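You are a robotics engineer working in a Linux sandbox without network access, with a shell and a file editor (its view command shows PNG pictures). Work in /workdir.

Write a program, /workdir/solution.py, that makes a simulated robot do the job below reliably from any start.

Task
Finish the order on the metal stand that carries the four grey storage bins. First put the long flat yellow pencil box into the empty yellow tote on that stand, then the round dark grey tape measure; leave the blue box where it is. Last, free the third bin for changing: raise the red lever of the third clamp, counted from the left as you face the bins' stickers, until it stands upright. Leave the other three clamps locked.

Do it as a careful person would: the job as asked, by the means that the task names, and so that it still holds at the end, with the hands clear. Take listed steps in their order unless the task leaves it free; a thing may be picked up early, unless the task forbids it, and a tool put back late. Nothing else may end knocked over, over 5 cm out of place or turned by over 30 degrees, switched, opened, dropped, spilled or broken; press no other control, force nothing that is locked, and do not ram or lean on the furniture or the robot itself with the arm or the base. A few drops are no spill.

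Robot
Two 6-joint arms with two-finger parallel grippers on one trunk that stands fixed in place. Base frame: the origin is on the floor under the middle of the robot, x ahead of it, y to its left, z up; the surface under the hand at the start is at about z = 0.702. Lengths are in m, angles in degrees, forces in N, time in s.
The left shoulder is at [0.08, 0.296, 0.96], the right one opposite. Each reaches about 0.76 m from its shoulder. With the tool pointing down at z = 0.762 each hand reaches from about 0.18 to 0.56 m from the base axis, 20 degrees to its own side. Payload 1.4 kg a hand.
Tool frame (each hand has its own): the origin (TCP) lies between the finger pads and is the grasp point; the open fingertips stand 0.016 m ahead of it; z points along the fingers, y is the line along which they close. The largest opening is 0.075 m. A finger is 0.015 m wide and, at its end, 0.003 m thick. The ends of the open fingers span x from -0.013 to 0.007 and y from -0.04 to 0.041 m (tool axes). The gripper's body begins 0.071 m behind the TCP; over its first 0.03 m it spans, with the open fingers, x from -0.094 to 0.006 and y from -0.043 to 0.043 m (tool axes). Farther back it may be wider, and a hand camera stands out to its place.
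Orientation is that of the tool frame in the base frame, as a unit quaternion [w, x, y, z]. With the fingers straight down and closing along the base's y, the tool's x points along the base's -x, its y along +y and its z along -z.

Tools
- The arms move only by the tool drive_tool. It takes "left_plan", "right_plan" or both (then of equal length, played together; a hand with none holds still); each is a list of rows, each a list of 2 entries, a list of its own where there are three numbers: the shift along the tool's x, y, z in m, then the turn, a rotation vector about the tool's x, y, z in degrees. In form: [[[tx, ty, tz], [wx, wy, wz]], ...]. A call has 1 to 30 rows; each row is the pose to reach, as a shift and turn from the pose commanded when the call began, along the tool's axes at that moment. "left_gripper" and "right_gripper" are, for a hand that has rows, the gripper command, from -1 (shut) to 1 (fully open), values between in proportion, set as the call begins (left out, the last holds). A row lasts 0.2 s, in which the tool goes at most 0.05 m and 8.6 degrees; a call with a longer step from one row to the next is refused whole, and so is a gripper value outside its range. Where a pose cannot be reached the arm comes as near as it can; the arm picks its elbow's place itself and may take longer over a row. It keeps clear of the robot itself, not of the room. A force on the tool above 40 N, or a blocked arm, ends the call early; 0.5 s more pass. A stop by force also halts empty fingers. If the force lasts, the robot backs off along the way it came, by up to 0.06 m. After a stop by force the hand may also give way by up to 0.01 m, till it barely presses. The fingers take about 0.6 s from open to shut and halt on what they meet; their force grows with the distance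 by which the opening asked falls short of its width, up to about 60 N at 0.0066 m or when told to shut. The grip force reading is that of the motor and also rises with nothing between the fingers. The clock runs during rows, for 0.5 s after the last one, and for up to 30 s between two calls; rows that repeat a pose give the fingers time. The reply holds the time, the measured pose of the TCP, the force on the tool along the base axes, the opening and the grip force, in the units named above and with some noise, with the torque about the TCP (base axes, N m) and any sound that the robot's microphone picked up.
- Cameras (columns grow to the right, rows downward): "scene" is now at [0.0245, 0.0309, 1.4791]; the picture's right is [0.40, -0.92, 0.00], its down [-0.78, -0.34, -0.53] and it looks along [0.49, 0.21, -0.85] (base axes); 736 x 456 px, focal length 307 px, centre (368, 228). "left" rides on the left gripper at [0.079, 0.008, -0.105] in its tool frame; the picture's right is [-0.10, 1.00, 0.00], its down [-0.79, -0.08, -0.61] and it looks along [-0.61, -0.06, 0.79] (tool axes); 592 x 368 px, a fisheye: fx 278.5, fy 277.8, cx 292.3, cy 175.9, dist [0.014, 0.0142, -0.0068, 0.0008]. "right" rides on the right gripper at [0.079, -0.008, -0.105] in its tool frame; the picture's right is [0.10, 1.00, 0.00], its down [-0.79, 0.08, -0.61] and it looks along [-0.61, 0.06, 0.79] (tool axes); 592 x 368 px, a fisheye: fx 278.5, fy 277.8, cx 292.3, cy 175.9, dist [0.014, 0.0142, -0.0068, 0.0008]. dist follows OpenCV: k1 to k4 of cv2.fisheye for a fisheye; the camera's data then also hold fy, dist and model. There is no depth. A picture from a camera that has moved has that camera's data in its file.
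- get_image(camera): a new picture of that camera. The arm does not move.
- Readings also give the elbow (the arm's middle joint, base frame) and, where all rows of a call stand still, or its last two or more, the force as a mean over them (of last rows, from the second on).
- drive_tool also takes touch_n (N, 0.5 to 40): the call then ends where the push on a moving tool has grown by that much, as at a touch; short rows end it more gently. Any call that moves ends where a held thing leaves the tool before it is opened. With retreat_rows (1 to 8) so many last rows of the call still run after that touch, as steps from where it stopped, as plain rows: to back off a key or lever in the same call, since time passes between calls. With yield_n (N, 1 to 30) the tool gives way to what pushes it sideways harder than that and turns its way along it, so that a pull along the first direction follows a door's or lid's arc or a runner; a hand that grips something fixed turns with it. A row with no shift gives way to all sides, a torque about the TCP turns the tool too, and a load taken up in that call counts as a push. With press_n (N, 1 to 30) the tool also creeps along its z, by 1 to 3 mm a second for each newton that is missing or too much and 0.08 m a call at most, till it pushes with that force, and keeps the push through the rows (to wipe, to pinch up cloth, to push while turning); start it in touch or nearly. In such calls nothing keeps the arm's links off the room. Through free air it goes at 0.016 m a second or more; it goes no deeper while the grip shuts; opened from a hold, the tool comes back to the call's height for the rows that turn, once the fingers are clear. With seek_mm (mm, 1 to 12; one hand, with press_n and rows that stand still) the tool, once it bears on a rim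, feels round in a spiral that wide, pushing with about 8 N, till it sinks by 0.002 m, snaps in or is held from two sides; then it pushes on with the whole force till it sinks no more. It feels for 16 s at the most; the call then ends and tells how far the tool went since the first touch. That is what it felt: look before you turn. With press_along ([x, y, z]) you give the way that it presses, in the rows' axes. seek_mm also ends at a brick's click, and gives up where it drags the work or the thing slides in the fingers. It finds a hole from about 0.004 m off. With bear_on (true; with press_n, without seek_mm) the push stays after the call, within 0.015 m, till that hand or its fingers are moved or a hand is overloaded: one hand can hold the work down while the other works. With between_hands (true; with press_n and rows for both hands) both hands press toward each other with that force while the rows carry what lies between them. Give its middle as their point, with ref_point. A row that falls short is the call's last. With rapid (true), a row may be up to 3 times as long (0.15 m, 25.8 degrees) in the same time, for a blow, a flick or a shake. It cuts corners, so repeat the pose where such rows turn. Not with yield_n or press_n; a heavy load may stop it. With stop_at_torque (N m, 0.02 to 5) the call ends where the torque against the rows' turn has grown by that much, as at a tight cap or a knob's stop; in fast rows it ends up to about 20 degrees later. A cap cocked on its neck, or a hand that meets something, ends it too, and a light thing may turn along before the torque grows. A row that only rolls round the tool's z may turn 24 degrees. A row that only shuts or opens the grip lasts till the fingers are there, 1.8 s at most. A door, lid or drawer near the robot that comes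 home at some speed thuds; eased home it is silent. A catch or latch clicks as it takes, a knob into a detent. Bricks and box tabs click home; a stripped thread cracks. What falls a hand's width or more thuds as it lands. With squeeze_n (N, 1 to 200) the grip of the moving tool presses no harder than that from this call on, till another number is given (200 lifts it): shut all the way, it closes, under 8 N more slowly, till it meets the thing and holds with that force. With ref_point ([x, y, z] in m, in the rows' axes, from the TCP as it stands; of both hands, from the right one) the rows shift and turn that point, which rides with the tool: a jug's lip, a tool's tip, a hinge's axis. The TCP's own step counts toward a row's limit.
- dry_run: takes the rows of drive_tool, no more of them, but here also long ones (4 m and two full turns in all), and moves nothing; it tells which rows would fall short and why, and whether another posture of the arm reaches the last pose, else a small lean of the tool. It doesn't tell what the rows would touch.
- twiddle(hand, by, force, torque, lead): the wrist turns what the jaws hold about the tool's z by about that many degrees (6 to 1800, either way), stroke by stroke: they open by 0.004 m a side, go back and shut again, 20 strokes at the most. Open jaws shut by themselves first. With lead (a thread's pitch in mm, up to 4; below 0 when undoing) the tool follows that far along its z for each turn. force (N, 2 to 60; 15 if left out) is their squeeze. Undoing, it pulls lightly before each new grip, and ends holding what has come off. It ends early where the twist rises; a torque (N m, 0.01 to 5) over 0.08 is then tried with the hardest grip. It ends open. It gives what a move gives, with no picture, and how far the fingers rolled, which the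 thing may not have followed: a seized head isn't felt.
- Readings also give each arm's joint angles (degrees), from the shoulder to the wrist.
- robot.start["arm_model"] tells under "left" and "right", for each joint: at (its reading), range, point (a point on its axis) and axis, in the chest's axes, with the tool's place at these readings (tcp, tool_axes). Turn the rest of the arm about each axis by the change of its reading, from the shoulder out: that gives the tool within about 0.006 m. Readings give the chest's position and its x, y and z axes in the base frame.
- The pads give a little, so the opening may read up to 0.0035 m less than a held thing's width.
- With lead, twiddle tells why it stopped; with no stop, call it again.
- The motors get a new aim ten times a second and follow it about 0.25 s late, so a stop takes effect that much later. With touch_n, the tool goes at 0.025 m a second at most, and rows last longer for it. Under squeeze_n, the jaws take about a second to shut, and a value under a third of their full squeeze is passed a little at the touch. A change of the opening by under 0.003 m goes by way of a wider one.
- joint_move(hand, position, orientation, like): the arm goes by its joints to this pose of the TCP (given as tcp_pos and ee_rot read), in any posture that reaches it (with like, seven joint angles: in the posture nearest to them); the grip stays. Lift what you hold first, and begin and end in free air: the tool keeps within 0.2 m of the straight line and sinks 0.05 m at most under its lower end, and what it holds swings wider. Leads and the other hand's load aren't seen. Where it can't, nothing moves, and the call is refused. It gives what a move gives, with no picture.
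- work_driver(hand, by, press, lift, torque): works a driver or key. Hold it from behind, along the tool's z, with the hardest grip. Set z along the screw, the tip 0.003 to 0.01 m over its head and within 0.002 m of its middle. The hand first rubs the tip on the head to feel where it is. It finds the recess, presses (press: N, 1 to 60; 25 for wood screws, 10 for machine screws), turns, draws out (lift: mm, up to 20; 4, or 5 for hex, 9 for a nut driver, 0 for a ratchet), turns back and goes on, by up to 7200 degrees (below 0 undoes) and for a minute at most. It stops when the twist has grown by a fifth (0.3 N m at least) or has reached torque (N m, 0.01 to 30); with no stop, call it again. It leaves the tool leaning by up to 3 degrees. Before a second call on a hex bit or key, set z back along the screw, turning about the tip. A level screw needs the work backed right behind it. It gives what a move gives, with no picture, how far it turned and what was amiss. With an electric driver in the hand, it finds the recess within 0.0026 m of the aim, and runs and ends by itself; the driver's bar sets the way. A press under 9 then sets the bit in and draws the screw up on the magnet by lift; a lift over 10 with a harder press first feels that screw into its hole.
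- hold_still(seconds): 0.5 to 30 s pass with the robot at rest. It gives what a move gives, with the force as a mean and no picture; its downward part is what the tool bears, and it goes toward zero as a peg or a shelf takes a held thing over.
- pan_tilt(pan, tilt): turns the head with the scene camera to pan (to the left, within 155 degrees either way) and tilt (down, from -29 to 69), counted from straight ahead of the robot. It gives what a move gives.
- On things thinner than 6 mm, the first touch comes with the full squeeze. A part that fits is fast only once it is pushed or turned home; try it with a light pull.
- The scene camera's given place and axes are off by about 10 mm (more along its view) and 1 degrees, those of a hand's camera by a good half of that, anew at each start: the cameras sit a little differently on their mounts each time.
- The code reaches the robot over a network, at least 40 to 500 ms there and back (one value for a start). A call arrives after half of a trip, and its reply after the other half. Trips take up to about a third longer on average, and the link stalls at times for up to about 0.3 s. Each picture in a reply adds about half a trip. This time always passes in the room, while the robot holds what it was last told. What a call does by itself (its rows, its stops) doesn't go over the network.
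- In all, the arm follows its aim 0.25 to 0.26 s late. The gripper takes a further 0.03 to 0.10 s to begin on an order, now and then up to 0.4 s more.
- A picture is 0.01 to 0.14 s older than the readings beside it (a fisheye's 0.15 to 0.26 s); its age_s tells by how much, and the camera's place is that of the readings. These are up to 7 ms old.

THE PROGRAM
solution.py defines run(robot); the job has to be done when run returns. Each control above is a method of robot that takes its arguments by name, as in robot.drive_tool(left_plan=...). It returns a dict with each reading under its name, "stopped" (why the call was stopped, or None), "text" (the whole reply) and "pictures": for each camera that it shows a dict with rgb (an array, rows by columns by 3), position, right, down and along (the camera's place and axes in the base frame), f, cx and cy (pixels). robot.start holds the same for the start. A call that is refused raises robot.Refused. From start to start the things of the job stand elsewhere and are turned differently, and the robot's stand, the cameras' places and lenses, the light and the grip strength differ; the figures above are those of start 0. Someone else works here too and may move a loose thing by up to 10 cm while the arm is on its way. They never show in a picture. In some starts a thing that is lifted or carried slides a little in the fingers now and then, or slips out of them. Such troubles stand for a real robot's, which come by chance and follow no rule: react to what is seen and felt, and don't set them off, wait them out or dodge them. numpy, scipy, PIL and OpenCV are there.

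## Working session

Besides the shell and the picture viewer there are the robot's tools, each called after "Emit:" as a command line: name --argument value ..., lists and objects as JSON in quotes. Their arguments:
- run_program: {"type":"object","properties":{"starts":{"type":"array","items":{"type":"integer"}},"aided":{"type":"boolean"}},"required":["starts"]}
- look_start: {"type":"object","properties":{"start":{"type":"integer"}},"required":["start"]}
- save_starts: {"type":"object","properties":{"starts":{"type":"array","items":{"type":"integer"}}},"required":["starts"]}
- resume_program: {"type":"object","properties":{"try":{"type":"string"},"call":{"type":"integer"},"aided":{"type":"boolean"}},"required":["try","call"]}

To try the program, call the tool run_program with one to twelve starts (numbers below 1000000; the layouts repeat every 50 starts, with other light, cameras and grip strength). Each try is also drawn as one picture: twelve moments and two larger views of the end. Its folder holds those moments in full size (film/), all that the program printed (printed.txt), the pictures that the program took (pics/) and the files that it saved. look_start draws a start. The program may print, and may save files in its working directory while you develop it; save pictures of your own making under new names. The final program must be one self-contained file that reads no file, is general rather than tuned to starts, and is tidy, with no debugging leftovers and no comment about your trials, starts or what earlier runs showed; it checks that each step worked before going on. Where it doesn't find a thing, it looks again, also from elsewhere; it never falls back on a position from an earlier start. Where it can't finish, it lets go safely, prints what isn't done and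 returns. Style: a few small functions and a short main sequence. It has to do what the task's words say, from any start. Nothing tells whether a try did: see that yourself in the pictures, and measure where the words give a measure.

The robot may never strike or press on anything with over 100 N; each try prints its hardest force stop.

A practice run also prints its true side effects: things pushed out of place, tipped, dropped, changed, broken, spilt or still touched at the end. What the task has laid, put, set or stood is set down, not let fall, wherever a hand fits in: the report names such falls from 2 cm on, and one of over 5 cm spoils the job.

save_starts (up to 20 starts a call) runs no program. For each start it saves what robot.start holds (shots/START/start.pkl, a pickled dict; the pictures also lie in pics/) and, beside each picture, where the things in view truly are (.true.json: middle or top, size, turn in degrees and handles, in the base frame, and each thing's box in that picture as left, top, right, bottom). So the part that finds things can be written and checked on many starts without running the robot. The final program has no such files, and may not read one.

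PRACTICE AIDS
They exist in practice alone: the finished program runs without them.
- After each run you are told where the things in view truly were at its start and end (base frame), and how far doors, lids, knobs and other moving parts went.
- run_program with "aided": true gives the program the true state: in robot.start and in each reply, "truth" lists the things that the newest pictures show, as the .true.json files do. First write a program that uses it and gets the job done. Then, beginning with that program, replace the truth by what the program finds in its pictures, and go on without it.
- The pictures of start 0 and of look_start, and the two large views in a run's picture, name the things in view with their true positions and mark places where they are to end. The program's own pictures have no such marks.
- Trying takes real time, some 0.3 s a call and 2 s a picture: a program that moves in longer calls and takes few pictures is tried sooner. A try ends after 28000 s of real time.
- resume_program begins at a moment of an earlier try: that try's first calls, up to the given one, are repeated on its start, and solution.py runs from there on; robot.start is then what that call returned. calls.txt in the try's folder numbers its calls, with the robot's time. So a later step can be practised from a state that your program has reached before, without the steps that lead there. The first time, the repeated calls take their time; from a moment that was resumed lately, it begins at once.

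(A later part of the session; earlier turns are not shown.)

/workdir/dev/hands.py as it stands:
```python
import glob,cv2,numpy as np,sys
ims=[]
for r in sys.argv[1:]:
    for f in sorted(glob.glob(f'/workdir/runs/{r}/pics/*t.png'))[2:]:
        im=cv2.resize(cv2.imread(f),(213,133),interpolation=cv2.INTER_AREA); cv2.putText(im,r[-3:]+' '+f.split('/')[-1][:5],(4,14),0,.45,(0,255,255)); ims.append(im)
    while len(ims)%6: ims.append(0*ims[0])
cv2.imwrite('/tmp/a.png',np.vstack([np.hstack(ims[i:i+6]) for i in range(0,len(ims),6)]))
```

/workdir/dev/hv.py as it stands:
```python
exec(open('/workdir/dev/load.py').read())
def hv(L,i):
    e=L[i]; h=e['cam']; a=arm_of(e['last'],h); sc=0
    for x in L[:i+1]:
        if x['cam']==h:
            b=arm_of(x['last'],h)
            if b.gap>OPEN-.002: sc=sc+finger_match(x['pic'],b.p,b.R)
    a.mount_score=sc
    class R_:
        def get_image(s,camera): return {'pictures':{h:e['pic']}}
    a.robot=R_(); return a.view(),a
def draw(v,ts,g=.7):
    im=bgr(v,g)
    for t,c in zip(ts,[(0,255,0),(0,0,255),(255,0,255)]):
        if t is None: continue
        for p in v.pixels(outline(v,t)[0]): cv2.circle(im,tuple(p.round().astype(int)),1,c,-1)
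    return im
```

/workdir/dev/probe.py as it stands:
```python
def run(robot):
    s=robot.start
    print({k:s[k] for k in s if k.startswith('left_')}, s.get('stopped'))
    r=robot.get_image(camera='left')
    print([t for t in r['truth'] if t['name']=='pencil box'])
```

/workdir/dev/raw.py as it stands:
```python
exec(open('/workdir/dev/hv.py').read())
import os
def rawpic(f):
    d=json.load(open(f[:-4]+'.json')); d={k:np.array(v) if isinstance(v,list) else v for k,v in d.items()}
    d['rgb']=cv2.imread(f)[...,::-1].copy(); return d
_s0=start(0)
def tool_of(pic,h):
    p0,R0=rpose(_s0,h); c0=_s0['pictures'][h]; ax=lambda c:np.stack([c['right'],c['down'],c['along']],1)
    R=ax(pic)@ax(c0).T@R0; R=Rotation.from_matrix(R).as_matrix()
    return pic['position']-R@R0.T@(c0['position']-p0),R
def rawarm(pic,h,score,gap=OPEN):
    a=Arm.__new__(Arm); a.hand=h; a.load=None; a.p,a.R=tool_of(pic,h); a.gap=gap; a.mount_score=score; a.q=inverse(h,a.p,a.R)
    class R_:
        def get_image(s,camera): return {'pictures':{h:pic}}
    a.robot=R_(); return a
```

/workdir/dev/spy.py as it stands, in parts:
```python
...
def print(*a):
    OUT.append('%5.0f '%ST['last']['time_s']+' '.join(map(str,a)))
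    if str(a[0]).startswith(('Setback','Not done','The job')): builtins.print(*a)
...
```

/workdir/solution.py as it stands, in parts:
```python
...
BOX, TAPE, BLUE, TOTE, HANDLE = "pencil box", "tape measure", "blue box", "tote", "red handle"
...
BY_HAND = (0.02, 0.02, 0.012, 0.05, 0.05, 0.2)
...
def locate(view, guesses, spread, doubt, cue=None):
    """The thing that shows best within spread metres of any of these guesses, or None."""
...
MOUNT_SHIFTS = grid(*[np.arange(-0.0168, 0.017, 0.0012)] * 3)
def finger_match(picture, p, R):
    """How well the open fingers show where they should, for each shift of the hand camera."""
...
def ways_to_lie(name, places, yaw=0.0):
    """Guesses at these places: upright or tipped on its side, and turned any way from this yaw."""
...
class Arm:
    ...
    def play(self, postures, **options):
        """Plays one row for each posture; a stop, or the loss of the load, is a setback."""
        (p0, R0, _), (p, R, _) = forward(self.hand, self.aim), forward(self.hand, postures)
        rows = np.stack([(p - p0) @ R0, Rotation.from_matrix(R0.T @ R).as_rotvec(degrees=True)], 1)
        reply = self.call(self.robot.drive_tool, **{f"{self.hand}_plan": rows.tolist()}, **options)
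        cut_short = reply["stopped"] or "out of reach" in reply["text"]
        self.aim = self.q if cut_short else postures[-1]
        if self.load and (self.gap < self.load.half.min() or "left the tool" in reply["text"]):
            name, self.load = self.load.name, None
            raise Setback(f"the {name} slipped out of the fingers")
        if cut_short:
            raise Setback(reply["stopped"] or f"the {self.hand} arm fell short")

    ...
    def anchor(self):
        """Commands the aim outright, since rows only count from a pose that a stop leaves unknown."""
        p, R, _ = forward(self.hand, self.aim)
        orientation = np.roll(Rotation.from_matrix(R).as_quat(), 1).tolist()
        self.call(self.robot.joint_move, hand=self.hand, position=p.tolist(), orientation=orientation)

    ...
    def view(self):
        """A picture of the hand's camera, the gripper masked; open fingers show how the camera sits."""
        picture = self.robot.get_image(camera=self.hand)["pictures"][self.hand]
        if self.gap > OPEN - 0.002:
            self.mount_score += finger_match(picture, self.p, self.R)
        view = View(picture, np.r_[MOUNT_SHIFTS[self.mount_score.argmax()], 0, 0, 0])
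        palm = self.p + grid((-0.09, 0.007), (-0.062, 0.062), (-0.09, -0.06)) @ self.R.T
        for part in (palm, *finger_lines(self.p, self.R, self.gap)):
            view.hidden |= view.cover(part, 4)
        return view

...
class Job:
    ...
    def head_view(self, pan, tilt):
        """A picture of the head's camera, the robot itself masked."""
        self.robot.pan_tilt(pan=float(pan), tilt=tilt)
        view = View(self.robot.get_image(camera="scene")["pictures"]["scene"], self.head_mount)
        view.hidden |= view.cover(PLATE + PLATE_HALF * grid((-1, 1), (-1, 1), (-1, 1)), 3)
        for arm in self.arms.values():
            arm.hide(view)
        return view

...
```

```bash
cd /workdir && cp solution.py dev/solution_102.py; for r in $(ls -d runs/*/ | sed 's/_.*//' | sort -u); do n=$(ls -d ${r}_* | wc -l); if [ $n -ge 8 ]; then echo -n "$(basename $r):$n b$(cat ${r}_*/printed.txt | grep -c 'box slipped') t$(cat ${r}_*/printed.txt | grep -c 'measure slipped');  "; fi; done; echo; cut -d' ' -f1,2,4 runs/102_start582/calls.txt | sed 's/drive_tool/d/;s/get_image/IMG/;s/pan_tilt/p/;s/joint_move/J/' | sed -n '19,142p' | tr '\n' ';'; python dev/hands.py 102_start582
```

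```text
008:12 b0 t0;  010:12 b0 t0;  016:12 b3 t3;  017:10 b2 t3;  018:10 b1 t3;  025:8 b1 t1;  029:10 b2 t0;  031:10 b3 t0;  032:10 b0 t1;  040:10 b2 t1;  041:10 b3 t2;  042:10 b0 t3;  043:10 b5 t3;  044:10 b5 t0;  056:8 b0 t0;  057:10 b4 t2;  067:10 b0 t0;  068:10 b1 t1;  069:10 b1 t0;  070:10 b1 t1;  073:10 b1 t1;  075:10 b5 t4;  079:10 b3 t1;  090:10 b2 t1;  093:9 b5 t1;  101:12 b2 t1;  102:12 b3 t0;  
19 31.4 d;20 36.4 d;21 36.5 IMG;22 39.5 d;23 40.3 d;24 41.1 d;25 41.3 IMG;26 42.7 d;27 43.5 d;28 44.4 d;29 45.2 d;30 46.1 d;31 47.0 d;32 47.8 d;33 48.7 d;34 50.1 d;35 51.0 d;36 52.1 d;37 53.1 d;38 55.0 d;39 60.1 d;40 60.9 J;41 62.0 p;42 62.2 IMG;43 68.8 d;44 73.6 d;45 73.7 IMG;46 76.6 d;47 76.8 IMG;48 78.0 d;49 79.0 d;50 79.9 d;51 80.8 d;52 81.6 d;53 82.5 d;54 84.0 d;55 84.8 d;56 86.7 d;57 88.5 d;58 89.7 p;59 89.8 IMG;60 95.8 d;61 96.9 p;62 97.1 IMG;63 101.4 d;64 103.2 d;65 104.0 d;66 104.9 d;67 105.7 d;68 106.6 d;69 107.4 d;70 108.3 d;71 109.3 d;72 111.3 d;73 111.5 IMG;74 117.0 d;75 121.3 d;76 122.1 J;77 123.3 p;78 123.5 IMG;79 125.0 p;80 125.1 IMG;81 127.1 p;82 127.4 IMG;83 128.8 p;84 128.9 IMG;85 130.7 d;86 135.9 d;87 140.1 d;88 140.3 IMG;89 142.9 d;90 143.0 IMG;91 144.9 d;92 145.8 d;93 146.6 d;94 147.4 d;95 148.3 d;96 149.2 d;97 150.0 d;98 150.9 d;99 152.8 d;100 153.7 d;101 156.1 d;102 157.9 d;103 159.1 p;104 159.2 IMG;105 164.3 d;106 165.5 p;107 165.6 IMG;108 168.5 d;109 170.4 d;110 171.2 d;111 172.1 d;112 173.0 d;113 173.8 d;114 174.7 d;115 175.6 d;116 176.4 d;117 177.4 d;118 179.3 d;119 179.4 IMG;120 185.8 d;121 186.7 J;122 187.8 p;123 188.0 IMG;124 189.3 p;125 189.5 IMG;126 190.9 p;127 191.1 IMG;128 192.4 p;129 192.6 IMG;130 196.9 d;131 203.1 d;132 203.3 IMG;133 206.4 d;134 207.2 d;135 208.0 d;136 208.9 d;137 213.3 d;138 217.8 d;139 219.9 d;140 220.0 IMG;141 227.0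 d;142 227.9 J;
```

View /tmp/a.png

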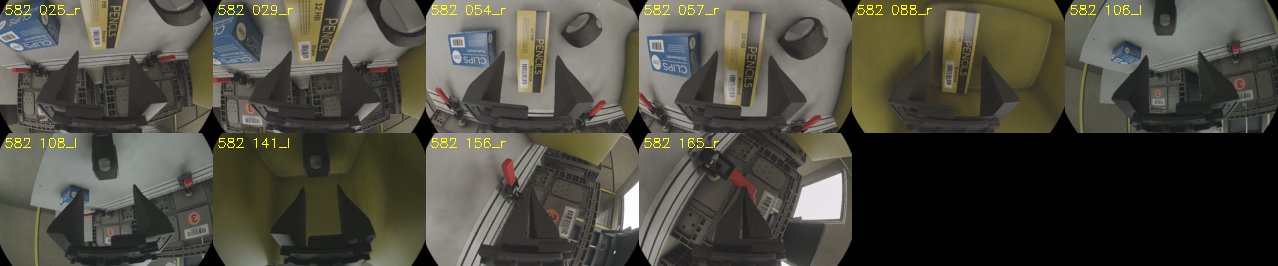

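```bash
cd /workdir && cp dev/probe.py solution.py
```

```text
(no output)
```

Emit:
resume_program --try "102_start582" --call 34 --aided true

```text
start 582: the program ran to its end; ended at 50 s after 1 calls; force stops 0; side effects: none; picture: runs/103_start582/film.png
truly, at the start (base frame, m): pencil box middle [0.485, -0.278, 0.714], turned 2.0 degrees; spare tote middle [0.502, 0.142, 0.822], turned 116.0 degrees; tape measure middle [0.418, -0.186, 0.735], turned 141.0 degrees; third clamp lever middle [0.64, -0.072, 0.743], turned to -0.0 degrees (shut 0.0, open 100.0); stationery box middle [0.47, -0.409, 0.724], turned -90.0 degrees; second clamp lever middle [0.64, 0.404, 0.743], turned to -0.0 degrees (shut 0.0, open 100.0); fourth clamp lever middle [0.64, -0.556, 0.743], turned to -0.0 degrees (shut 0.0, open 100.0); third clamp plunger middle [0.747, -0.072, 0.73], slid to 0.0004 (shut -0.001, open 0.024)
truly, at the end (base frame, m): pencil box middle [0.485, -0.278, 0.714], turned 2.0 degrees; spare tote middle [0.502, 0.142, 0.822], turned 116.0 degrees; tape measure middle [0.418, -0.186, 0.735], turned 141.0 degrees; third clamp lever middle [0.64, -0.072, 0.743], turned to -0.0 degrees (shut 0.0, open 100.0); stationery box middle [0.47, -0.409, 0.724], turned -90.0 degrees; fourth clamp lever middle [0.64, -0.556, 0.743], turned to -0.0 degrees (shut 0.0, open 100.0); third clamp plunger middle [0.747, -0.072, 0.73], slid to 0.0004 (shut -0.001, open 0.024); third clamp tip middle [0.791, -0.072, 0.73], slid to 0.002 (shut 0.0, open 0.005); fourth clamp plunger middle [0.747, -0.556, 0.73], slid to 0.0004 (shut -0.001, open 0.024); fourth clamp tip middle [0.791, -0.556, 0.73], slid to 0.002 (shut 0.0, open 0.005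)
truly, parts that move: third clamp lever turns from 0 (shut) to 100 (open) degrees: -0 at the start, -0 to -0 on the way, -0 at the end; second clamp lever turns from 0 (shut) to 100 (open) degrees: -0 at the start, -0 to -0 on the way, -0 at the end; fourth clamp lever turns from 0 (shut) to 100 (open) degrees: -0 at the start, -0 to -0 on the way, -0 at the end; third clamp plunger slides from -1 (shut) to 24 (open) mm: 0.4 at the start, 0.4 to 0.4 on the way, 0.4 at the end; third clamp tip slides from 0 (shut) to 5 (open) mm: 2 at the start, 2 to 2 on the way, 2 at the end; fourth clamp plunger slides from -1 (shut) to 24 (open) mm: 0.4 at the start, 0.4 to 0.4 on the way, 0.4 at the end; fourth clamp tip slides from 0 (shut) to 5 (open) mm: 2 at the start, 2 to 2 on the way, 2 at the end
{'left_tcp_pos': [0.179, 0.6265, 1.047], 'left_ee_rot': [0.177, -0.559, 0.801, 0.123], 'left_ft_force': [-1.1, -2.1, -0.8], 'left_moment': [-0.05, -0.01, 0.0], 'left_finger_gap': 0.0747, 'left_grip_force': 0.0, 'left_joint angles': [-70.0, 4.7, 0.0, 85.2, 65.2, 89.8, -0.2], 'left_elbow': [0.0735, 0.3396, 1.2231]} None
[{'name': 'pencil box', 'centre': [0.485, -0.278, 0.714], 'size': [0.18, 0.06, 0.025], 'yaw': 2.0, 'tilt': 0, 'foot_top_z': [0.702, 0.727]}]
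```

Emit:
resume_program --try "102_start582" --call 35 --aided true

```text
start 582: the program ran to its end; ended at 51 s after 1 calls; force stops 0; side effects: none; picture: runs/104_start582/film.png
truly, at the start (base frame, m): pencil box middle [0.485, -0.278, 0.714], turned 2.0 degrees; spare tote middle [0.502, 0.142, 0.822], turned 116.0 degrees; tape measure middle [0.418, -0.186, 0.735], turned 141.0 degrees; third clamp lever middle [0.64, -0.072, 0.743], turned to -0.0 degrees (shut 0.0, open 100.0); stationery box middle [0.47, -0.409, 0.724], turned -90.0 degrees; second clamp lever middle [0.64, 0.404, 0.743], turned to -0.0 degrees (shut 0.0, open 100.0); fourth clamp lever middle [0.64, -0.556, 0.743], turned to -0.0 degrees (shut 0.0, open 100.0); third clamp plunger middle [0.747, -0.072, 0.73], slid to 0.0004 (shut -0.001, open 0.024)
truly, at the end (base frame, m): pencil box middle [0.485, -0.278, 0.714], turned 2.0 degrees; spare tote middle [0.502, 0.142, 0.822], turned 116.0 degrees; tape measure middle [0.418, -0.186, 0.735], turned 141.0 degrees; third clamp lever middle [0.64, -0.072, 0.743], turned to -0.0 degrees (shut 0.0, open 100.0); stationery box middle [0.47, -0.409, 0.724], turned -90.0 degrees; fourth clamp lever middle [0.64, -0.556, 0.743], turned to -0.0 degrees (shut 0.0, open 100.0); third clamp plunger middle [0.747, -0.072, 0.73], slid to 0.0004 (shut -0.001, open 0.024); third clamp tip middle [0.791, -0.072, 0.73], slid to 0.002 (shut 0.0, open 0.005); fourth clamp plunger middle [0.747, -0.556, 0.73], slid to 0.0004 (shut -0.001, open 0.024); fourth clamp tip middle [0.791, -0.556, 0.73], slid to 0.002 (shut 0.0, open 0.005)
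truly, parts that move: third clamp lever turns from 0 (shut) to 100 (open) degrees: -0 at the start, -0 to -0 on the way, -0 at the end; second clamp lever turns from 0 (shut) to 100 (open) degrees: -0 at the start, -0 to -0 on the way, -0 at the end; fourth clamp lever turns from 0 (shut) to 100 (open) degrees: -0 at the start, -0 to -0 on the way, -0 at the end; third clamp plunger slides from -1 (shut) to 24 (open) mm: 0.4 at the start, 0.4 to 0.4 on the way, 0.4 at the end; third clamp tip slides from 0 (shut) to 5 (open) mm: 2 at the start, 2 to 2 on the way, 2 at the end; fourth clamp plunger slides from -1 (shut) to 24 (open) mm: 0.4 at the start, 0.4 to 0.4 on the way, 0.4 at the end; fourth clamp tip slides from 0 (shut) to 5 (open) mm: 2 at the start, 2 to 2 on the way, 2 at the end
{'left_tcp_pos': [0.179, 0.6265, 1.047], 'left_ee_rot': [0.177, -0.559, 0.801, 0.123], 'left_ft_force': [-1.1, -2.1, -0.8], 'left_moment': [-0.05, -0.01, 0.0], 'left_finger_gap': 0.0747, 'left_grip_force': 0.0, 'left_joint angles': [-70.0, 4.7, 0.0, 85.2, 65.2, 89.8, -0.2], 'left_elbow': [0.0735, 0.3396, 1.2231]} None
[{'name': 'pencil box', 'centre': [0.485, -0.278, 0.714], 'size': [0.18, 0.06, 0.025], 'yaw': 2.0, 'tilt': 0, 'foot_top_z': [0.702, 0.727]}]
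```

```bash
cd /workdir && cat src/[a-e]_*.py > solution.py
```

```text
(no output)
```

```bash
cd /workdir && sed "s/startswith('left_')/startswith('right_')/" dev/probe.py > solution.py
```

```text
(no output)
```

Emit:
resume_program --try "102_start582" --call 35 --aided true

```text
start 582: the program ran to its end; ended at 51 s after 1 calls; force stops 0; side effects: none; picture: runs/105_start582/film.png
truly, at the start (base frame, m): pencil box middle [0.485, -0.278, 0.714], turned 2.0 degrees; spare tote middle [0.502, 0.142, 0.822], turned 116.0 degrees; tape measure middle [0.418, -0.186, 0.735], turned 141.0 degrees; third clamp lever middle [0.64, -0.072, 0.743], turned to -0.0 degrees (shut 0.0, open 100.0); stationery box middle [0.47, -0.409, 0.724], turned -90.0 degrees; second clamp lever middle [0.64, 0.404, 0.743], turned to -0.0 degrees (shut 0.0, open 100.0); fourth clamp lever middle [0.64, -0.556, 0.743], turned to -0.0 degrees (shut 0.0, open 100.0); third clamp plunger middle [0.747, -0.072, 0.73], slid to 0.0004 (shut -0.001, open 0.024)
truly, at the end (base frame, m): pencil box middle [0.485, -0.278, 0.714], turned 2.0 degrees; spare tote middle [0.502, 0.142, 0.822], turned 116.0 degrees; tape measure middle [0.418, -0.186, 0.735], turned 141.0 degrees; third clamp lever middle [0.64, -0.072, 0.743], turned to -0.0 degrees (shut 0.0, open 100.0); stationery box middle [0.47, -0.409, 0.724], turned -90.0 degrees; fourth clamp lever middle [0.64, -0.556, 0.743], turned to -0.0 degrees (shut 0.0, open 100.0); third clamp plunger middle [0.747, -0.072, 0.73], slid to 0.0004 (shut -0.001, open 0.024); third clamp tip middle [0.791, -0.072, 0.73], slid to 0.002 (shut 0.0, open 0.005); fourth clamp plunger middle [0.747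, -0.556, 0.73], slid to 0.0004 (shut -0.001, open 0.024); fourth clamp tip middle [0.791, -0.556, 0.73], slid to 0.002 (shut 0.0, open 0.005)
truly, parts that move: third clamp lever turns from 0 (shut) to 100 (open) degrees: -0 at the start, -0 to -0 on the way, -0 at the end; second clamp lever turns from 0 (shut) to 100 (open) degrees: -0 at the start, -0 to -0 on the way, -0 at the end; fourth clamp lever turns from 0 (shut) to 100 (open) degrees: -0 at the start, -0 to -0 on the way, -0 at the end; third clamp plunger slides from -1 (shut) to 24 (open) mm: 0.4 at the start, 0.4 to 0.4 on the way, 0.4 at the end; third clamp tip slides from 0 (shut) to 5 (open) mm: 2 at the start, 2 to 2 on the way, 2 at the end; fourth clamp plunger slides from -1 (shut) to 24 (open) mm: 0.4 at the start, 0.4 to 0.4 on the way, 0.4 at the end; fourth clamp tip slides from 0 (shut) to 5 (open) mm: 2 at the start, 2 to 2 on the way, 2 at the end
{'right_tcp_pos': [0.4915, -0.2826, 0.7286], 'right_ee_rot': [0.29, -0.015, 0.954, 0.077], 'right_ft_force': [-8.8, 0.6, 8.7], 'right_moment': [-0.28, 0.04, -0.12], 'right_finger_gap': 0.0754, 'right_grip_force': 0.0, 'right_joint angles': [-1.4, 41.1, 0.0, 118.4, -13.2, 80.2, -0.3], 'right_elbow': [0.2522, -0.3046, 1.158]} None
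[{'name': 'pencil box', 'centre': [0.485, -0.278, 0.714], 'size': [0.18, 0.06, 0.025], 'yaw': 2.0, 'tilt': 0, 'foot_top_z': [0.702, 0.727]}]
```

Emit:
resume_program --try "102_start582" --call 36 --aided true

```text
start 582: the program ran to its end; ended at 52 s after 1 calls; force stops 1, the hardest at 40 N; side effects: none; picture: runs/106_start582/film.png
truly, at the start (base frame, m): pencil box middle [0.485, -0.278, 0.714], turned 2.0 degrees; spare tote middle [0.502, 0.142, 0.822], turned 116.0 degrees; tape measure middle [0.418, -0.186, 0.735], turned 141.0 degrees; third clamp lever middle [0.64, -0.072, 0.743], turned to -0.0 degrees (shut 0.0, open 100.0); stationery box middle [0.47, -0.409, 0.724], turned -90.0 degrees; second clamp lever middle [0.64, 0.404, 0.743], turned to -0.0 degrees (shut 0.0, open 100.0); fourth clamp lever middle [0.64, -0.556, 0.743], turned to -0.0 degrees (shut 0.0, open 100.0); third clamp plunger middle [0.747, -0.072, 0.73], slid to 0.0004 (shut -0.001, open 0.024)
truly, at the end (base frame, m): pencil box middle [0.485, -0.278, 0.714], turned 2.0 degrees; spare tote middle [0.502, 0.142, 0.822], turned 116.0 degrees; tape measure middle [0.418, -0.186, 0.735], turned 141.0 degrees; third clamp lever middle [0.64, -0.072, 0.743], turned to -0.0 degrees (shut 0.0, open 100.0); stationery box middle [0.47, -0.409, 0.724], turned -90.0 degrees; fourth clamp lever middle [0.64, -0.556, 0.743], turned to -0.0 degrees (shut 0.0, open 100.0); third clamp plunger middle [0.747, -0.072, 0.73], slid to 0.0004 (shut -0.001, open 0.024); third clamp tip middle [0.791, -0.072, 0.73], slid to 0.002 (shut 0.0, open 0.005); fourth clamp plunger middle [0.747, -0.556, 0.73], slid to 0.0004 (shut -0.001, open 0.024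); fourth clamp tip middle [0.791, -0.556, 0.73], slid to 0.002 (shut 0.0, open 0.005)
truly, parts that move: third clamp lever turns from 0 (shut) to 100 (open) degrees: -0 at the start, -0 to -0 on the way, -0 at the end; second clamp lever turns from 0 (shut) to 100 (open) degrees: -0 at the start, -0 to -0 on the way, -0 at the end; fourth clamp lever turns from 0 (shut) to 100 (open) degrees: -0 at the start, -0 to -0 on the way, -0 at the end; third clamp plunger slides from -1 (shut) to 24 (open) mm: 0.4 at the start, 0.4 to 0.4 on the way, 0.4 at the end; third clamp tip slides from 0 (shut) to 5 (open) mm: 2 at the start, 2 to 2 on the way, 2 at the end; fourth clamp plunger slides from -1 (shut) to 24 (open) mm: 0.4 at the start, 0.4 to 0.4 on the way, 0.4 at the end; fourth clamp tip slides from 0 (shut) to 5 (open) mm: 2 at the start, 2 to 2 on the way, 2 at the end
{'right_tcp_pos': [0.4976, -0.2833, 0.7292], 'right_ee_rot': [0.301, -0.017, 0.95, 0.076], 'right_ft_force': [-0.6, 0.5, 0.8], 'right_mean force': [-5.52, -0.03, 7.2], 'right_moment': [-0.1, 0.08, 0.01], 'right_finger_gap': 0.069, 'right_grip_force': 0.0, 'right_joint angles': [-1.5, 41.5, 0.0, 118.1, -14.6, 80.3, -0.4], 'right_elbow': [0.2534, -0.3069, 1.1584]} stopped in row 1 (right hand): the force on the tool passed its limit at 40 N (the readings are from after the stop); the commanded pose is now the measured one
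[{'name': 'pencil box', 'centre': [0.485, -0.278, 0.714], 'size': [0.18, 0.06, 0.025], 'yaw': 2.0, 'tilt': 0, 'foot_top_z': [0.702, 0.727]}]
```

```bash
cd /workdir && cat src/[a-e]_*.py > solution.py; cat > /tmp/t2.py <<'EOF'
exec(open('/workdir/dev/raw.py').read())
import sys,glob
d='runs/102_start582/pics/'
h='right'
pic=rawpic(d+f'000_{h}.png'); S=finger_match(pic,*tool_of(pic,h))
for n in ('025','029','054','057'):
    a=rawarm(rawpic(d+n+'_right.png'),h,S); v=a.view()
    t=locate(v,ways_to_lie(BOX,[np.array([.485,-.278,.714])],0.03),.045,BY_HAND)
    print(n,t.p,np.degrees(t.yaw).round(1),t.R[:,2],round(t.share,2),'tool',a.p,a.R[:,2],np.degrees(a.q).round(),MOUNT_SHIFTS[S.argmax()])
EOF
python /tmp/t2.py
```

```text
025 [ 0.499 -0.278  0.715] 4.9 [ 0.003 -0.005  1.   ] 0.69 tool [ 0.486 -0.283  0.796] [ 0.581  0.121 -0.805] [ -1.  28. 121.  -4.   8.   3.] [-0.    -0.002  0.002]
029 [ 0.492 -0.281  0.716] 4.7 [-0.028  0.003  1.   ] 0.69 tool [ 0.499 -0.279  0.762] [ 0.561  0.165 -0.811] [ -1.  36. 117.  -7.  10.  -0.] [-0.    -0.002  0.002]
054 [ 0.484 -0.275  0.711] 4.1 [-0.004 -0.003  1.   ] 0.9 tool [ 0.467 -0.28   0.792] [-0.224 -0.002 -0.975] [ 2. 64. 52. 76.  0.  1.] [-0.    -0.002  0.002]
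057 [ 0.483 -0.276  0.709] 4.1 [-0.006 -0.003  1.   ] 0.78 tool [ 0.462 -0.276  0.754] [-0.247 -0.017 -0.969] [ 4. 69. 54. 72. -0. -0.] [-0.    -0.002  0.002]
```

```bash
cd /workdir && cmp solution.py dev/solution_102.py && echo same
```

```text
same
```

Emit:
run_program --starts '[588,589,590,591,592,593,594,595,596,597,598,599]'

```text
start 588: the program ran to its end; ended at 288 s after 187 calls; force stops 0; side effects: none; picture: runs/107_start588/film.png
truly, at the start (base frame, m): pencil box middle [0.573, -0.133, 0.714], turned 93.0 degrees; spare tote middle [0.52, 0.254, 0.822], turned -90.0 degrees; tape measure middle [0.529, 0.065, 0.735], turned -63.0 degrees; third clamp lever middle [0.64, -0.072, 0.743], turned to -0.0 degrees (shut 0.0, open 100.0); stationery box middle [0.47, -0.276, 0.724], turned -90.0 degrees; fourth clamp lever middle [0.64, -0.556, 0.743], turned to -0.0 degrees (shut 0.0, open 100.0); third clamp plunger middle [0.747, -0.072, 0.73], slid to 0.0004 (shut -0.001, open 0.024)
truly, at the end (base frame, m): pencil box middle [0.535, 0.275, 0.718], turned -16.0 degrees; spare tote middle [0.52, 0.258, 0.822], turned -90.0 degrees; tape measure middle [0.435, 0.213, 0.739], turned 26.0 degrees; third clamp lever middle [0.723, -0.072, 0.788], turned to 99.1 degrees (shut 0.0, open 100.0)
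truly, parts that move: third clamp lever turns from 0 (shut) to 100 (open) degrees: -0 at the start, -0 to 99.1 on the way, 99.1 at the end; fourth clamp lever turns from 0 (shut) to 100 (open) degrees: -0 at the start, -0 to -0 on the way, -0 at the end; third clamp plunger slides from -1 (shut) to 24 (open) mm: 0.4 at the start, 0.4 to 21.7 on the way, 21.7 at the end; third clamp tip slides from 0 (shut) to 5 (open) mm: 2 at the start, -0 to 2 on the way, -0 at the end; fourth clamp plunger slides from -1 (shut) to 24 (open) mm: 0.4 at the start, 0.4 to 0.4 on the way, 0.4 at the end; fourth clamp tip slides from 0 (shut) to 5 (open) mm: 2 at the start, 2 to 2 on the way, 2 at the end
The job is done.

start 589: the program ran to its end; ended at 355 s after 230 calls; force stops 0; side effects: none; picture: runs/107_start589/film.png
truly, at the start (base frame, m): pencil box middle [0.612, -0.129, 0.714], turned -179.0 degrees; spare tote middle [0.536, 0.311, 0.822], turned -171.0 degrees; tape measure middle [0.463, 0.009, 0.735], turned 90.0 degrees; third clamp lever middle [0.69, -0.072, 0.743], turned to -0.0 degrees (shut 0.0, open 100.0); stationery box middle [0.52, -0.297, 0.724], turned -90.0 degrees; second clamp tip middle [0.841, 0.404, 0.73], slid to 0.002 (shut 0.0, open 0.005); fourth clamp lever middle [0.69, -0.556, 0.743], turned to -0.0 degrees (shut 0.0, open 100.0)
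truly, at the end (base frame, m): pencil box middle [0.521, 0.285, 0.718], turned 114.0 degrees; spare tote middle [0.536, 0.311, 0.822], turned -171.0 degrees; tape measure middle [0.576, 0.369, 0.739], turned 71.0 degrees; third clamp lever middle [0.773, -0.072, 0.787], turned to 99.2 degrees (shut 0.0, open 100.0)
truly, parts that move: third clamp lever turns from 0 (shut) to 100 (open) degrees: -0 at the start, -0 to 99.2 on the way, 99.2 at the end; second clamp tip slides from 0 (shut) to 5 (open) mm: 2 at the start, 2 to 2 on the way, 2 at the end; fourth clamp lever turns from 0 (shut) to 100 (open) degrees: -0 at the start, -0 to -0 on the way, -0 at the end; third clamp plunger slides from -1 (shut) to 24 (open) mm: 0.4 at the start, 0.4 to 21.7 on the way, 21.7 at the end; third clamp tip slides from 0 (shut) to 5 (open) mm: 2 at the start, -0 to 2 on the way, -0 at the end
Setback: the pencil box slipped out of the fingers
Setback: the pencil box slipped out of the fingers
The job is done.

start 590: the program ran to its end; ended at 279 s after 146 calls; force stops 0; side effects: none; picture: runs/107_start590/film.png
truly, at the start (base frame, m): pencil box middle [0.575, -0.305, 0.714], turned 91.0 degrees; spare tote middle [0.474, 0.129, 0.822], turned 88.0 degrees; tape measure middle [0.464, -0.172, 0.735], turned 2.0 degrees; third clamp lever middle [0.64, -0.072, 0.743], turned to -0.0 degrees (shut 0.0, open 100.0); stationery box middle [0.47, -0.435, 0.724], turned -90.0 degrees; second clamp lever middle [0.64, 0.404, 0.743], turned to -0.0 degrees (shut 0.0, open 100.0); fourth clamp lever middle [0.64, -0.556, 0.743], turned to -0.0 degrees (shut 0.0, open 100.0)
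truly, at the end (base frame, m): pencil box middle [0.494, 0.101, 0.718], turned 17.0 degrees; spare tote middle [0.474, 0.129, 0.822], turned 89.0 degrees; tape measure middle [0.393, 0.185, 0.739], turned 147.0 degrees; third clamp lever middle [0.723, -0.072, 0.787], turned to 99.4 degrees (shut 0.0, open 100.0)
truly, parts that move: third clamp lever turns from 0 (shut) to 100 (open) degrees: -0 at the start, -0 to 99.4 on the way, 99.4 at the end; second clamp lever turns from 0 (shut) to 100 (open) degrees: -0 at the start, -0 to -0 on the way, -0 at the end; fourth clamp lever turns from 0 (shut) to 100 (open) degrees: -0 at the start, -0 to -0 on the way, -0 at the end; second clamp plunger slides from -1 (shut) to 24 (open) mm: 0.4 at the start, 0.4 to 0.4 on the way, 0.4 at the end; second clamp tip slides from 0 (shut) to 5 (open) mm: 2 at the start, 2 to 2 on the way, 2 at the end; third clamp plunger slides from -1 (shut) to 24 (open) mm: 0.4 at the start, 0.4 to 21.9 on the way, 21.9 at the end; third clamp tip slides from 0 (shut) to 5 (open) mm: 2 at the start, -0 to 2 on the way, 0 at the end; fourth clamp plunger slides from -1 (shut) to 24 (open) mm: 0.4 at the start, 0.4 to 0.4 on the way, 0.4 at the end
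The job is done.

start 591: the program ran to its end; ended at 220 s after 105 calls; force stops 0; side effects: none; picture: runs/107_start591/film.png
truly, at the start (base frame, m): pencil box middle [0.397, -0.218, 0.714], turned -156.0 degrees; spare tote middle [0.471, 0.105, 0.822], turned -81.0 degrees; tape measure middle [0.377, -0.101, 0.735], turned 58.0 degrees; third clamp lever middle [0.59, -0.072, 0.743], turned to -0.0 degrees (shut 0.0, open 100.0); stationery box middle [0.372, -0.37, 0.724], turned -90.0 degrees; second clamp lever middle [0.59, 0.404, 0.743], turned to -0.0 degrees (shut 0.0, open 100.0); fourth clamp lever middle [0.59, -0.556, 0.743], turned to -0.0 degrees (shut 0.0, open 100.0); second clamp plunger middle [0.697, 0.404, 0.73], slid to 0.0004 (shut -0.001, open 0.024); second clamp tip middle [0.741, 0.404, 0.73], slid to 0.002 (shut 0.0, open 0.005); third clamp plunger middle [0.697, -0.072, 0.73], slid to 0.0004 (shut -0.001, open 0.024); fourth clamp plunger middle [0.697, -0.556, 0.73], slid to 0.0004 (shut -0.001, open 0.024); third clamp tip middle [0.741, -0.072, 0.73], slid to 0.002 (shut 0.0, open 0.005)
truly, at the end (base frame, m): pencil box middle [0.491, 0.088, 0.718], turned -156.0 degrees; spare tote middle [0.471, 0.105, 0.822], turned -81.0 degrees; tape measure middle [0.384, 0.136, 0.739], turned 161.0 degrees; third clamp lever middle [0.673, -0.072, 0.787], turned to 99.2 degrees (shut 0.0, open 100.0); stationery box middle [0.372, -0.37, 0.724], turned -90.0 degrees
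truly, parts that move: third clamp lever turns from 0 (shut) to 100 (open) degrees: -0 at the start, -0 to 99.2 on the way, 99.2 at the end; second clamp lever turns from 0 (shut) to 100 (open) degrees: -0 at the start, -0 to -0 on the way, -0 at the end; fourth clamp lever turns from 0 (shut) to 100 (open) degrees: -0 at the start, -0 to -0 on the way, -0 at the end; second clamp plunger slides from -1 (shut) to 24 (open) mm: 0.4 at the start, 0.4 to 0.4 on the way, 0.4 at the end; second clamp tip slides from 0 (shut) to 5 (open) mm: 2 at the start, 2 to 2 on the way, 2 at the end; third clamp plunger slides from -1 (shut) to 24 (open) mm: 0.4 at the start, 0.4 to 21.8 on the way, 21.8 at the end; fourth clamp plunger slides from -1 (shut) to 24 (open) mm: 0.4 at the start, 0.4 to 0.4 on the way, 0.4 at the end; third clamp tip slides from 0 (shut) to 5 (open) mm: 2 at the start, -0 to 2 on the way, -0 at the end
The job is done.

start 592: the program ran to its end; ended at 264 s after 156 calls; force stops 0; side effects: none; picture: runs/107_start592/film.png
truly, at the start (base frame, m): pencil box middle [0.503, -0.191, 0.714], turned 88.0 degrees; spare tote middle [0.475, 0.168, 0.822], turned -180.0 degrees; tape measure middle [0.368, -0.212, 0.735], turned -64.0 degrees; third clamp lever middle [0.64, -0.122, 0.743], turned to -0.0 degrees (shut 0.0, open 100.0); stationery box middle [0.425, -0.42, 0.724], turned -90.0 degrees; fourth clamp lever middle [0.64, -0.606, 0.743], turned to -0.0 degrees (shut 0.0, open 100.0); third clamp plunger middle [0.747, -0.122, 0.73], slid to 0.0004 (shut -0.001, open 0.024)
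truly, at the end (base frame, m): pencil box middle [0.472, 0.152, 0.718], turned -76.0 degrees; spare tote middle [0.475, 0.168, 0.822], turned -180.0 degrees; tape measure middle [0.434, 0.065, 0.739], turned -91.0 degrees; third clamp lever middle [0.723, -0.122, 0.787], turned to 99.2 degrees (shut 0.0, open 100.0)
truly, parts that move: third clamp lever turns from 0 (shut) to 100 (open) degrees: -0 at the start, -0 to 99.2 on the way, 99.2 at the end; fourth clamp lever turns from 0 (shut) to 100 (open) degrees: -0 at the start, -0 to -0 on the way, -0 at the end; third clamp plunger slides from -1 (shut) to 24 (open) mm: 0.4 at the start, 0.4 to 21.7 on the way, 21.7 at the end; third clamp tip slides from 0 (shut) to 5 (open) mm: 2 at the start, -0 to 2 on the way, -0 at the end; second clamp plunger slides from -1 (shut) to 24 (open) mm: 0.4 at the start, 0.4 to 0.4 on the way, 0.4 at the end
Setback: the tape measure does not show where it was set down
The job is done.

start 593: the program ran to its end; ended at 320 s after 185 calls; force stops 0; side effects: none; picture: runs/107_start593/film.png
truly, at the start (base frame, m): pencil box middle [0.44, -0.257, 0.714], turned -157.0 degrees; spare tote middle [0.544, 0.211, 0.822], turned 71.0 degrees; tape measure middle [0.386, -0.105, 0.735], turned 124.0 degrees; third clamp lever middle [0.64, -0.122, 0.743], turned to -0.0 degrees (shut 0.0, open 100.0); stationery box middle [0.408, -0.42, 0.724], turned -90.0 degrees; second clamp lever middle [0.64, 0.354, 0.743], turned to -0.0 degrees (shut 0.0, open 100.0); fourth clamp lever middle [0.64, -0.606, 0.743], turned to -0.0 degrees (shut 0.0, open 100.0); third clamp plunger middle [0.747, -0.122, 0.73], slid to 0.0004 (shut -0.001, open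 0.024)
truly, at the end (base frame, m): pencil box middle [0.552, 0.192, 0.718], turned 171.0 degrees; spare tote middle [0.544, 0.211, 0.822], turned 71.0 degrees; tape measure middle [0.55, 0.255, 0.739], turned 156.0 degrees; third clamp lever middle [0.723, -0.122, 0.787], turned to 99.2 degrees (shut 0.0, open 100.0)
truly, parts that move: third clamp lever turns from 0 (shut) to 100 (open) degrees: -0 at the start, -0 to 99.2 on the way, 99.2 at the end; second clamp lever turns from 0 (shut) to 100 (open) degrees: -0 at the start, -0 to -0 on the way, -0 at the end; fourth clamp lever turns from 0 (shut) to 100 (open) degrees: -0 at the start, -0 to -0 on the way, -0 at the end; third clamp plunger slides from -1 (shut) to 24 (open) mm: 0.4 at the start, 0.4 to 21.7 on the way, 21.7 at the end; third clamp tip slides from 0 (shut) to 5 (open) mm: 2 at the start, -0 to 2 on the way, -0 at the end
Setback: the pencil box slipped out of the fingers
Setback: the tape measure does not show where it was set down
The job is done.

start 594: the program ran to its end; ended at 251 s after 134 calls; force stops 0; side effects: none; picture: runs/107_start594/film.png
truly, at the start (base frame, m): pencil box middle [0.349, -0.465, 0.714], turned 109.0 degrees; spare tote middle [0.556, -0.099, 0.822], turned -23.0 degrees; tape measure middle [0.3, -0.245, 0.735], turned 76.0 degrees; third clamp lever middle [0.436, -0.468, 0.743], turned to -0.0 degrees (shut 0.0, open 100.0); stationery box middle [0.167, -0.498, 0.724], turned -135.0 degrees; third clamp plunger middle [0.512, -0.544, 0.73], slid to 0.0004 (shut -0.001, open 0.024); third clamp tip middle [0.544, -0.575, 0.73], slid to 0.002 (shut 0.0, open 0.005)
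truly, at the end (base frame, m): spare tote middle [0.556, -0.099, 0.822], turned -23.0 degrees; tape measure middle [0.567, -0.173, 0.739], turned -65.0 degrees; third clamp lever middle [0.495, -0.527, 0.788], turned to 99.1 degrees (shut 0.0, open 100.0); fourth clamp lever middle [0.095, -0.81, 0.743], turned to -0.0 degrees (shut 0.0, open 100.0); stationery box middle [0.167, -0.498, 0.724], turned -135.0 degrees
truly, parts that move: third clamp lever turns from 0 (shut) to 100 (open) degrees: -0 at the start, -0 to 99.1 on the way, 99.1 at the end; third clamp plunger slides from -1 (shut) to 24 (open) mm: 0.4 at the start, 0.4 to 21.7 on the way, 21.7 at the end; third clamp tip slides from 0 (shut) to 5 (open) mm: 2 at the start, -0 to 2 on the way, -0 at the end; fourth clamp lever turns from 0 (shut) to 100 (open) degrees: -0 at the start, -0 to -0 on the way, -0 at the end; fourth clamp plunger slides from -1 (shut) to 24 (open) mm: 0.4 at the start, 0.4 to 0.4 on the way, 0.4 at the end; fourth clamp tip slides from 0 (shut) to 5 (open) mm: 2 at the start, 2 to 2 on the way, 2 at the end
The job is done.

start 595: the program ran to its end; ended at 216 s after 112 calls; force stops 0; side effects: none; picture: runs/107_start595/film.png
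truly, at the start (base frame, m): pencil box middle [0.347, -0.3, 0.714], turned -16.0 degrees; spare tote middle [0.491, 0.13, 0.822], turned 8.0 degrees; tape measure middle [0.353, -0.122, 0.735], turned -82.0 degrees; third clamp lever middle [0.59, -0.122, 0.743], turned to -0.0 degrees (shut 0.0, open 100.0); stationery box middle [0.379, -0.42, 0.724], turned -90.0 degrees; second clamp lever middle [0.59, 0.354, 0.743], turned to -0.0 degrees (shut 0.0, open 100.0); second clamp plunger middle [0.697, 0.354, 0.73], slid to 0.0004 (shut -0.001, open 0.024); second clamp tip middle [0.741, 0.354, 0.73], slid to 0.002 (shut 0.0, open 0.005); third clamp plunger middle [0.697, -0.122, 0.73], slid to 0.0004 (shut -0.001, open 0.024); fourth clamp lever middle [0.59, -0.606, 0.743], turned to -0.0 degrees (shut 0.0, open 100.0); third clamp tip middle [0.741, -0.122, 0.73], slid to 0.002 (shut 0.0, open 0.005)
truly, at the end (base frame, m): pencil box middle [0.476, 0.101, 0.718], turned -67.0 degrees; spare tote middle [0.491, 0.13, 0.822], turned 8.0 degrees; tape measure middle [0.511, 0.209, 0.739], turned 68.0 degrees; third clamp lever middle [0.673, -0.122, 0.787], turned to 99.3 degrees (shut 0.0, open 100.0); stationery box middle [0.379, -0.42, 0.724], turned -90.0 degrees
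truly, parts that move: third clamp lever turns from 0 (shut) to 100 (open) degrees: -0 at the start, -0 to 99.3 on the way, 99.3 at the end; second clamp lever turns from 0 (shut) to 100 (open) degrees: -0 at the start, -0 to -0 on the way, -0 at the end; second clamp plunger slides from -1 (shut) to 24 (open) mm: 0.4 at the start, 0.4 to 0.4 on the way, 0.4 at the end; second clamp tip slides from 0 (shut) to 5 (open) mm: 2 at the start, 2 to 2 on the way, 2 at the end; third clamp plunger slides from -1 (shut) to 24 (open) mm: 0.4 at the start, 0.4 to 21.8 on the way, 21.8 at the end; fourth clamp lever turns from 0 (shut) to 100 (open) degrees: -0 at the start, -0 to -0 on the way, -0 at the end; third clamp tip slides from 0 (shut) to 5 (open) mm: 2 at the start, -0 to 2 on the way, -0 at the end; fourth clamp plunger slides from -1 (shut) to 24 (open) mm: 0.4 at the start, 0.4 to 0.4 on the way, 0.4 at the end
The job is done.

start 596: the program ran to its end; ended at 193 s after 114 calls; force stops 0; side effects: none; picture: runs/107_start596/film.png
truly, at the start (base frame, m): pencil box middle [0.383, -0.164, 0.714], turned 6.0 degrees; spare tote middle [0.501, 0.243, 0.822], turned -109.0 degrees; tape measure middle [0.31, 0.021, 0.735], turned 168.0 degrees; third clamp lever middle [0.59, -0.072, 0.743], turned to -0.0 degrees (shut 0.0, open 100.0); stationery box middle [0.42, -0.333, 0.724], turned -90.0 degrees; fourth clamp lever middle [0.59, -0.556, 0.743], turned to -0.0 degrees (shut 0.0, open 100.0); third clamp plunger middle [0.697, -0.072, 0.73], slid to 0.0004 (shut -0.001, open 0.024); fourth clamp plunger middle [0.697, -0.556, 0.73], slid to 0.0004 (shut -0.001, open 0.024); third clamp tip middle [0.741, -0.072, 0.73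], slid to 0.002 (shut 0.0, open 0.005)
truly, at the end (base frame, m): pencil box middle [0.519, 0.22, 0.718], turned -5.0 degrees; spare tote middle [0.501, 0.243, 0.822], turned -109.0 degrees; tape measure middle [0.443, 0.291, 0.739], turned 143.0 degrees; third clamp lever middle [0.673, -0.072, 0.787], turned to 99.2 degrees (shut 0.0, open 100.0)
truly, parts that move: third clamp lever turns from 0 (shut) to 100 (open) degrees: -0 at the start, -0 to 99.2 on the way, 99.2 at the end; fourth clamp lever turns from 0 (shut) to 100 (open) degrees: -0 at the start, -0 to -0 on the way, -0 at the end; third clamp plunger slides from -1 (shut) to 24 (open) mm: 0.4 at the start, 0.4 to 21.7 on the way, 21.7 at the end; fourth clamp plunger slides from -1 (shut) to 24 (open) mm: 0.4 at the start, 0.4 to 0.4 on the way, 0.4 at the end; third clamp tip slides from 0 (shut) to 5 (open) mm: 2 at the start, -0 to 2 on the way, -0 at the end
The job is done.

start 597: the program ran to its end; ended at 261 s after 151 calls; force stops 0; side effects: none; picture: runs/107_start597/film.png
truly, at the start (base frame, m): pencil box middle [0.611, -0.267, 0.714], turned 174.0 degrees; spare tote middle [0.51, 0.21, 0.822], turned 179.0 degrees; tape measure middle [0.525, -0.152, 0.735], turned -102.0 degrees; third clamp lever middle [0.69, -0.022, 0.743], turned to -0.0 degrees (shut 0.0, open 100.0); stationery box middle [0.52, -0.395, 0.724], turned -90.0 degrees
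truly, at the end (base frame, m): pencil box middle [0.493, 0.184, 0.718], turned -75.0 degrees; spare tote middle [0.51, 0.21, 0.822], turned 179.0 degrees; tape measure middle [0.546, 0.291, 0.739], turned 59.0 degrees; third clamp lever middle [0.773, -0.022, 0.787], turned to 99.2 degrees (shut 0.0, open 100.0)
truly, parts that move: third clamp lever turns from 0 (shut) to 100 (open) degrees: -0 at the start, -0 to 99.2 on the way, 99.2 at the end; fourth clamp lever turns from 0 (shut) to 100 (open) degrees: -0 at the start, -0 to -0 on the way, -0 at the end; fourth clamp plunger slides from -1 (shut) to 24 (open) mm: 0.4 at the start, 0.4 to 0.4 on the way, 0.4 at the end; third clamp plunger slides from -1 (shut) to 24 (open) mm: 0.4 at the start, 0.4 to 21.8 on the way, 21.8 at the end; fourth clamp tip slides from 0 (shut) to 5 (open) mm: 2 at the start, 2 to 2 on the way, 2 at the end; third clamp tip slides from 0 (shut) to 5 (open) mm: 2 at the start, -0 to 2 on the way, -0 at the end
The job is done.

start 598: the program ran to its end; ended at 165 s after 104 calls; force stops 0; side effects: none; picture: runs/107_start598/film.png
truly, at the start (base frame, m): pencil box middle [0.411, -0.367, 0.714], turned -175.0 degrees; spare tote middle [0.448, 0.081, 0.822], turned -32.0 degrees; tape measure middle [0.395, -0.245, 0.735], turned 156.0 degrees; third clamp lever middle [0.59, -0.072, 0.743], turned to -0.0 degrees (shut 0.0, open 100.0); stationery box middle [0.42, -0.471, 0.724], turned -90.0 degrees; second clamp lever middle [0.59, 0.404, 0.743], turned to -0.0 degrees (shut 0.0, open 100.0); fourth clamp lever middle [0.59, -0.556, 0.743], turned to -0.0 degrees (shut 0.0, open 100.0); second clamp plunger middle [0.697, 0.404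, 0.73], slid to 0.0004 (shut -0.001, open 0.024); second clamp tip middle [0.741, 0.404, 0.73], slid to 0.002 (shut 0.0, open 0.005); fourth clamp plunger middle [0.697, -0.556, 0.73], slid to 0.0004 (shut -0.001, open 0.024); third clamp tip middle [0.741, -0.072, 0.73], slid to 0.002 (shut 0.0, open 0.005)
truly, at the end (base frame, m): pencil box middle [0.476, 0.09, 0.718], turned -107.0 degrees; spare tote middle [0.448, 0.081, 0.822], turned -32.0 degrees; tape measure middle [0.439, -0.032, 0.739], turned -49.0 degrees; third clamp lever middle [0.673, -0.072, 0.788], turned to 99.1 degrees (shut 0.0, open 100.0); stationery box middle [0.42, -0.471, 0.724], turned -90.0 degrees
truly, parts that move: third clamp lever turns from 0 (shut) to 100 (open) degrees: -0 at the start, -0 to 99.1 on the way, 99.1 at the end; second clamp lever turns from 0 (shut) to 100 (open) degrees: -0 at the start, -0 to -0 on the way, -0 at the end; fourth clamp lever turns from 0 (shut) to 100 (open) degrees: -0 at the start, -0 to -0 on the way, -0 at the end; second clamp plunger slides from -1 (shut) to 24 (open) mm: 0.4 at the start, 0.4 to 0.4 on the way, 0.4 at the end; second clamp tip slides from 0 (shut) to 5 (open) mm: 2 at the start, 2 to 2 on the way, 2 at the end; fourth clamp plunger slides from -1 (shut) to 24 (open) mm: 0.4 at the start, 0.4 to 0.4 on the way, 0.4 at the end; third clamp tip slides from 0 (shut) to 5 (open) mm: 2 at the start, -0 to 2 on the way, -0 at the end; fourth clamp tip slides from 0 (shut) to 5 (open) mm: 2 at the start, 2 to 2 on the way, 2 at the end
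The job is done.

start 599: the program ran to its end; ended at 200 s after 107 calls; force stops 0; side effects: none; picture: runs/107_start599/film.png
truly, at the start (base frame, m): pencil box middle [0.38, -0.262, 0.714], turned 87.0 degrees; spare tote middle [0.427, 0.097, 0.822], turned -154.0 degrees; tape measure middle [0.467, -0.224, 0.735], turned 168.0 degrees; third clamp lever middle [0.59, -0.072, 0.743], turned to -0.0 degrees (shut 0.0, open 100.0); stationery box middle [0.42, -0.458, 0.724], turned -90.0 degrees; fourth clamp lever middle [0.59, -0.556, 0.743], turned to -0.0 degrees (shut 0.0, open 100.0); fourth clamp plunger middle [0.697, -0.556, 0.73], slid to 0.0004 (shut -0.001, open 0.024); third clamp tip middle [0.741, -0.072, 0.73], slid to 0.002 (shut 0.0, open 0.005)
truly, at the end (base frame, m): pencil box middle [0.42, 0.058, 0.718], turned 131.0 degrees; spare tote middle [0.429, 0.099, 0.822], turned -154.0 degrees; tape measure middle [0.423, 0.167, 0.739], turned -95.0 degrees; third clamp lever middle [0.673, -0.072, 0.787], turned to 99.2 degrees (shut 0.0, open 100.0); stationery box middle [0.42, -0.458, 0.724], turned -90.0 degrees
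truly, parts that move: third clamp lever turns from 0 (shut) to 100 (open) degrees: -0 at the start, -0 to 99.2 on the way, 99.2 at the end; fourth clamp lever turns from 0 (shut) to 100 (open) degrees: -0 at the start, -0 to -0 on the way, -0 at the end; fourth clamp plunger slides from -1 (shut) to 24 (open) mm: 0.4 at the start, 0.4 to 0.4 on the way, 0.4 at the end; third clamp tip slides from 0 (shut) to 5 (open) mm: 2 at the start, -0 to 2 on the way, -0 at the end; second clamp lever turns from 0 (shut) to 100 (open) degrees: -0 at the start, -0 to -0 on the way, -0 at the end; second clamp plunger slides from -1 (shut) to 24 (open) mm: 0.4 at the start, 0.4 to 0.4 on the way, 0.4 at the end; fourth clamp tip slides from 0 (shut) to 5 (open) mm: 2 at the start, 2 to 2 on the way, 2 at the end; third clamp plunger slides from -1 (shut) to 24 (open) mm: 0.4 at the start, 0.4 to 21.8 on the way, 21.8 at the end
The job is done.
```

```bash
cd /workdir && grep -l "does not show where" runs/*/printed.txt | tr '\n' ' '; python dev/hands.py 107_start592 107_start593 107_start594
```

```text
runs/018_start37/printed.txt runs/019_start37/printed.txt runs/028_start84/printed.txt runs/037_start46/printed.txt runs/042_start219/printed.txt runs/044_start237/printed.txt runs/067_start302/printed.txt runs/070_start378/printed.txt runs/070_start382/printed.txt runs/075_start431/printed.txt runs/077_start402/printed.txt runs/079_start461/printed.txt runs/090_start502/printed.txt runs/101_start573/printed.txt runs/107_start592/printed.txt runs/107_start593/printed.txt 
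```

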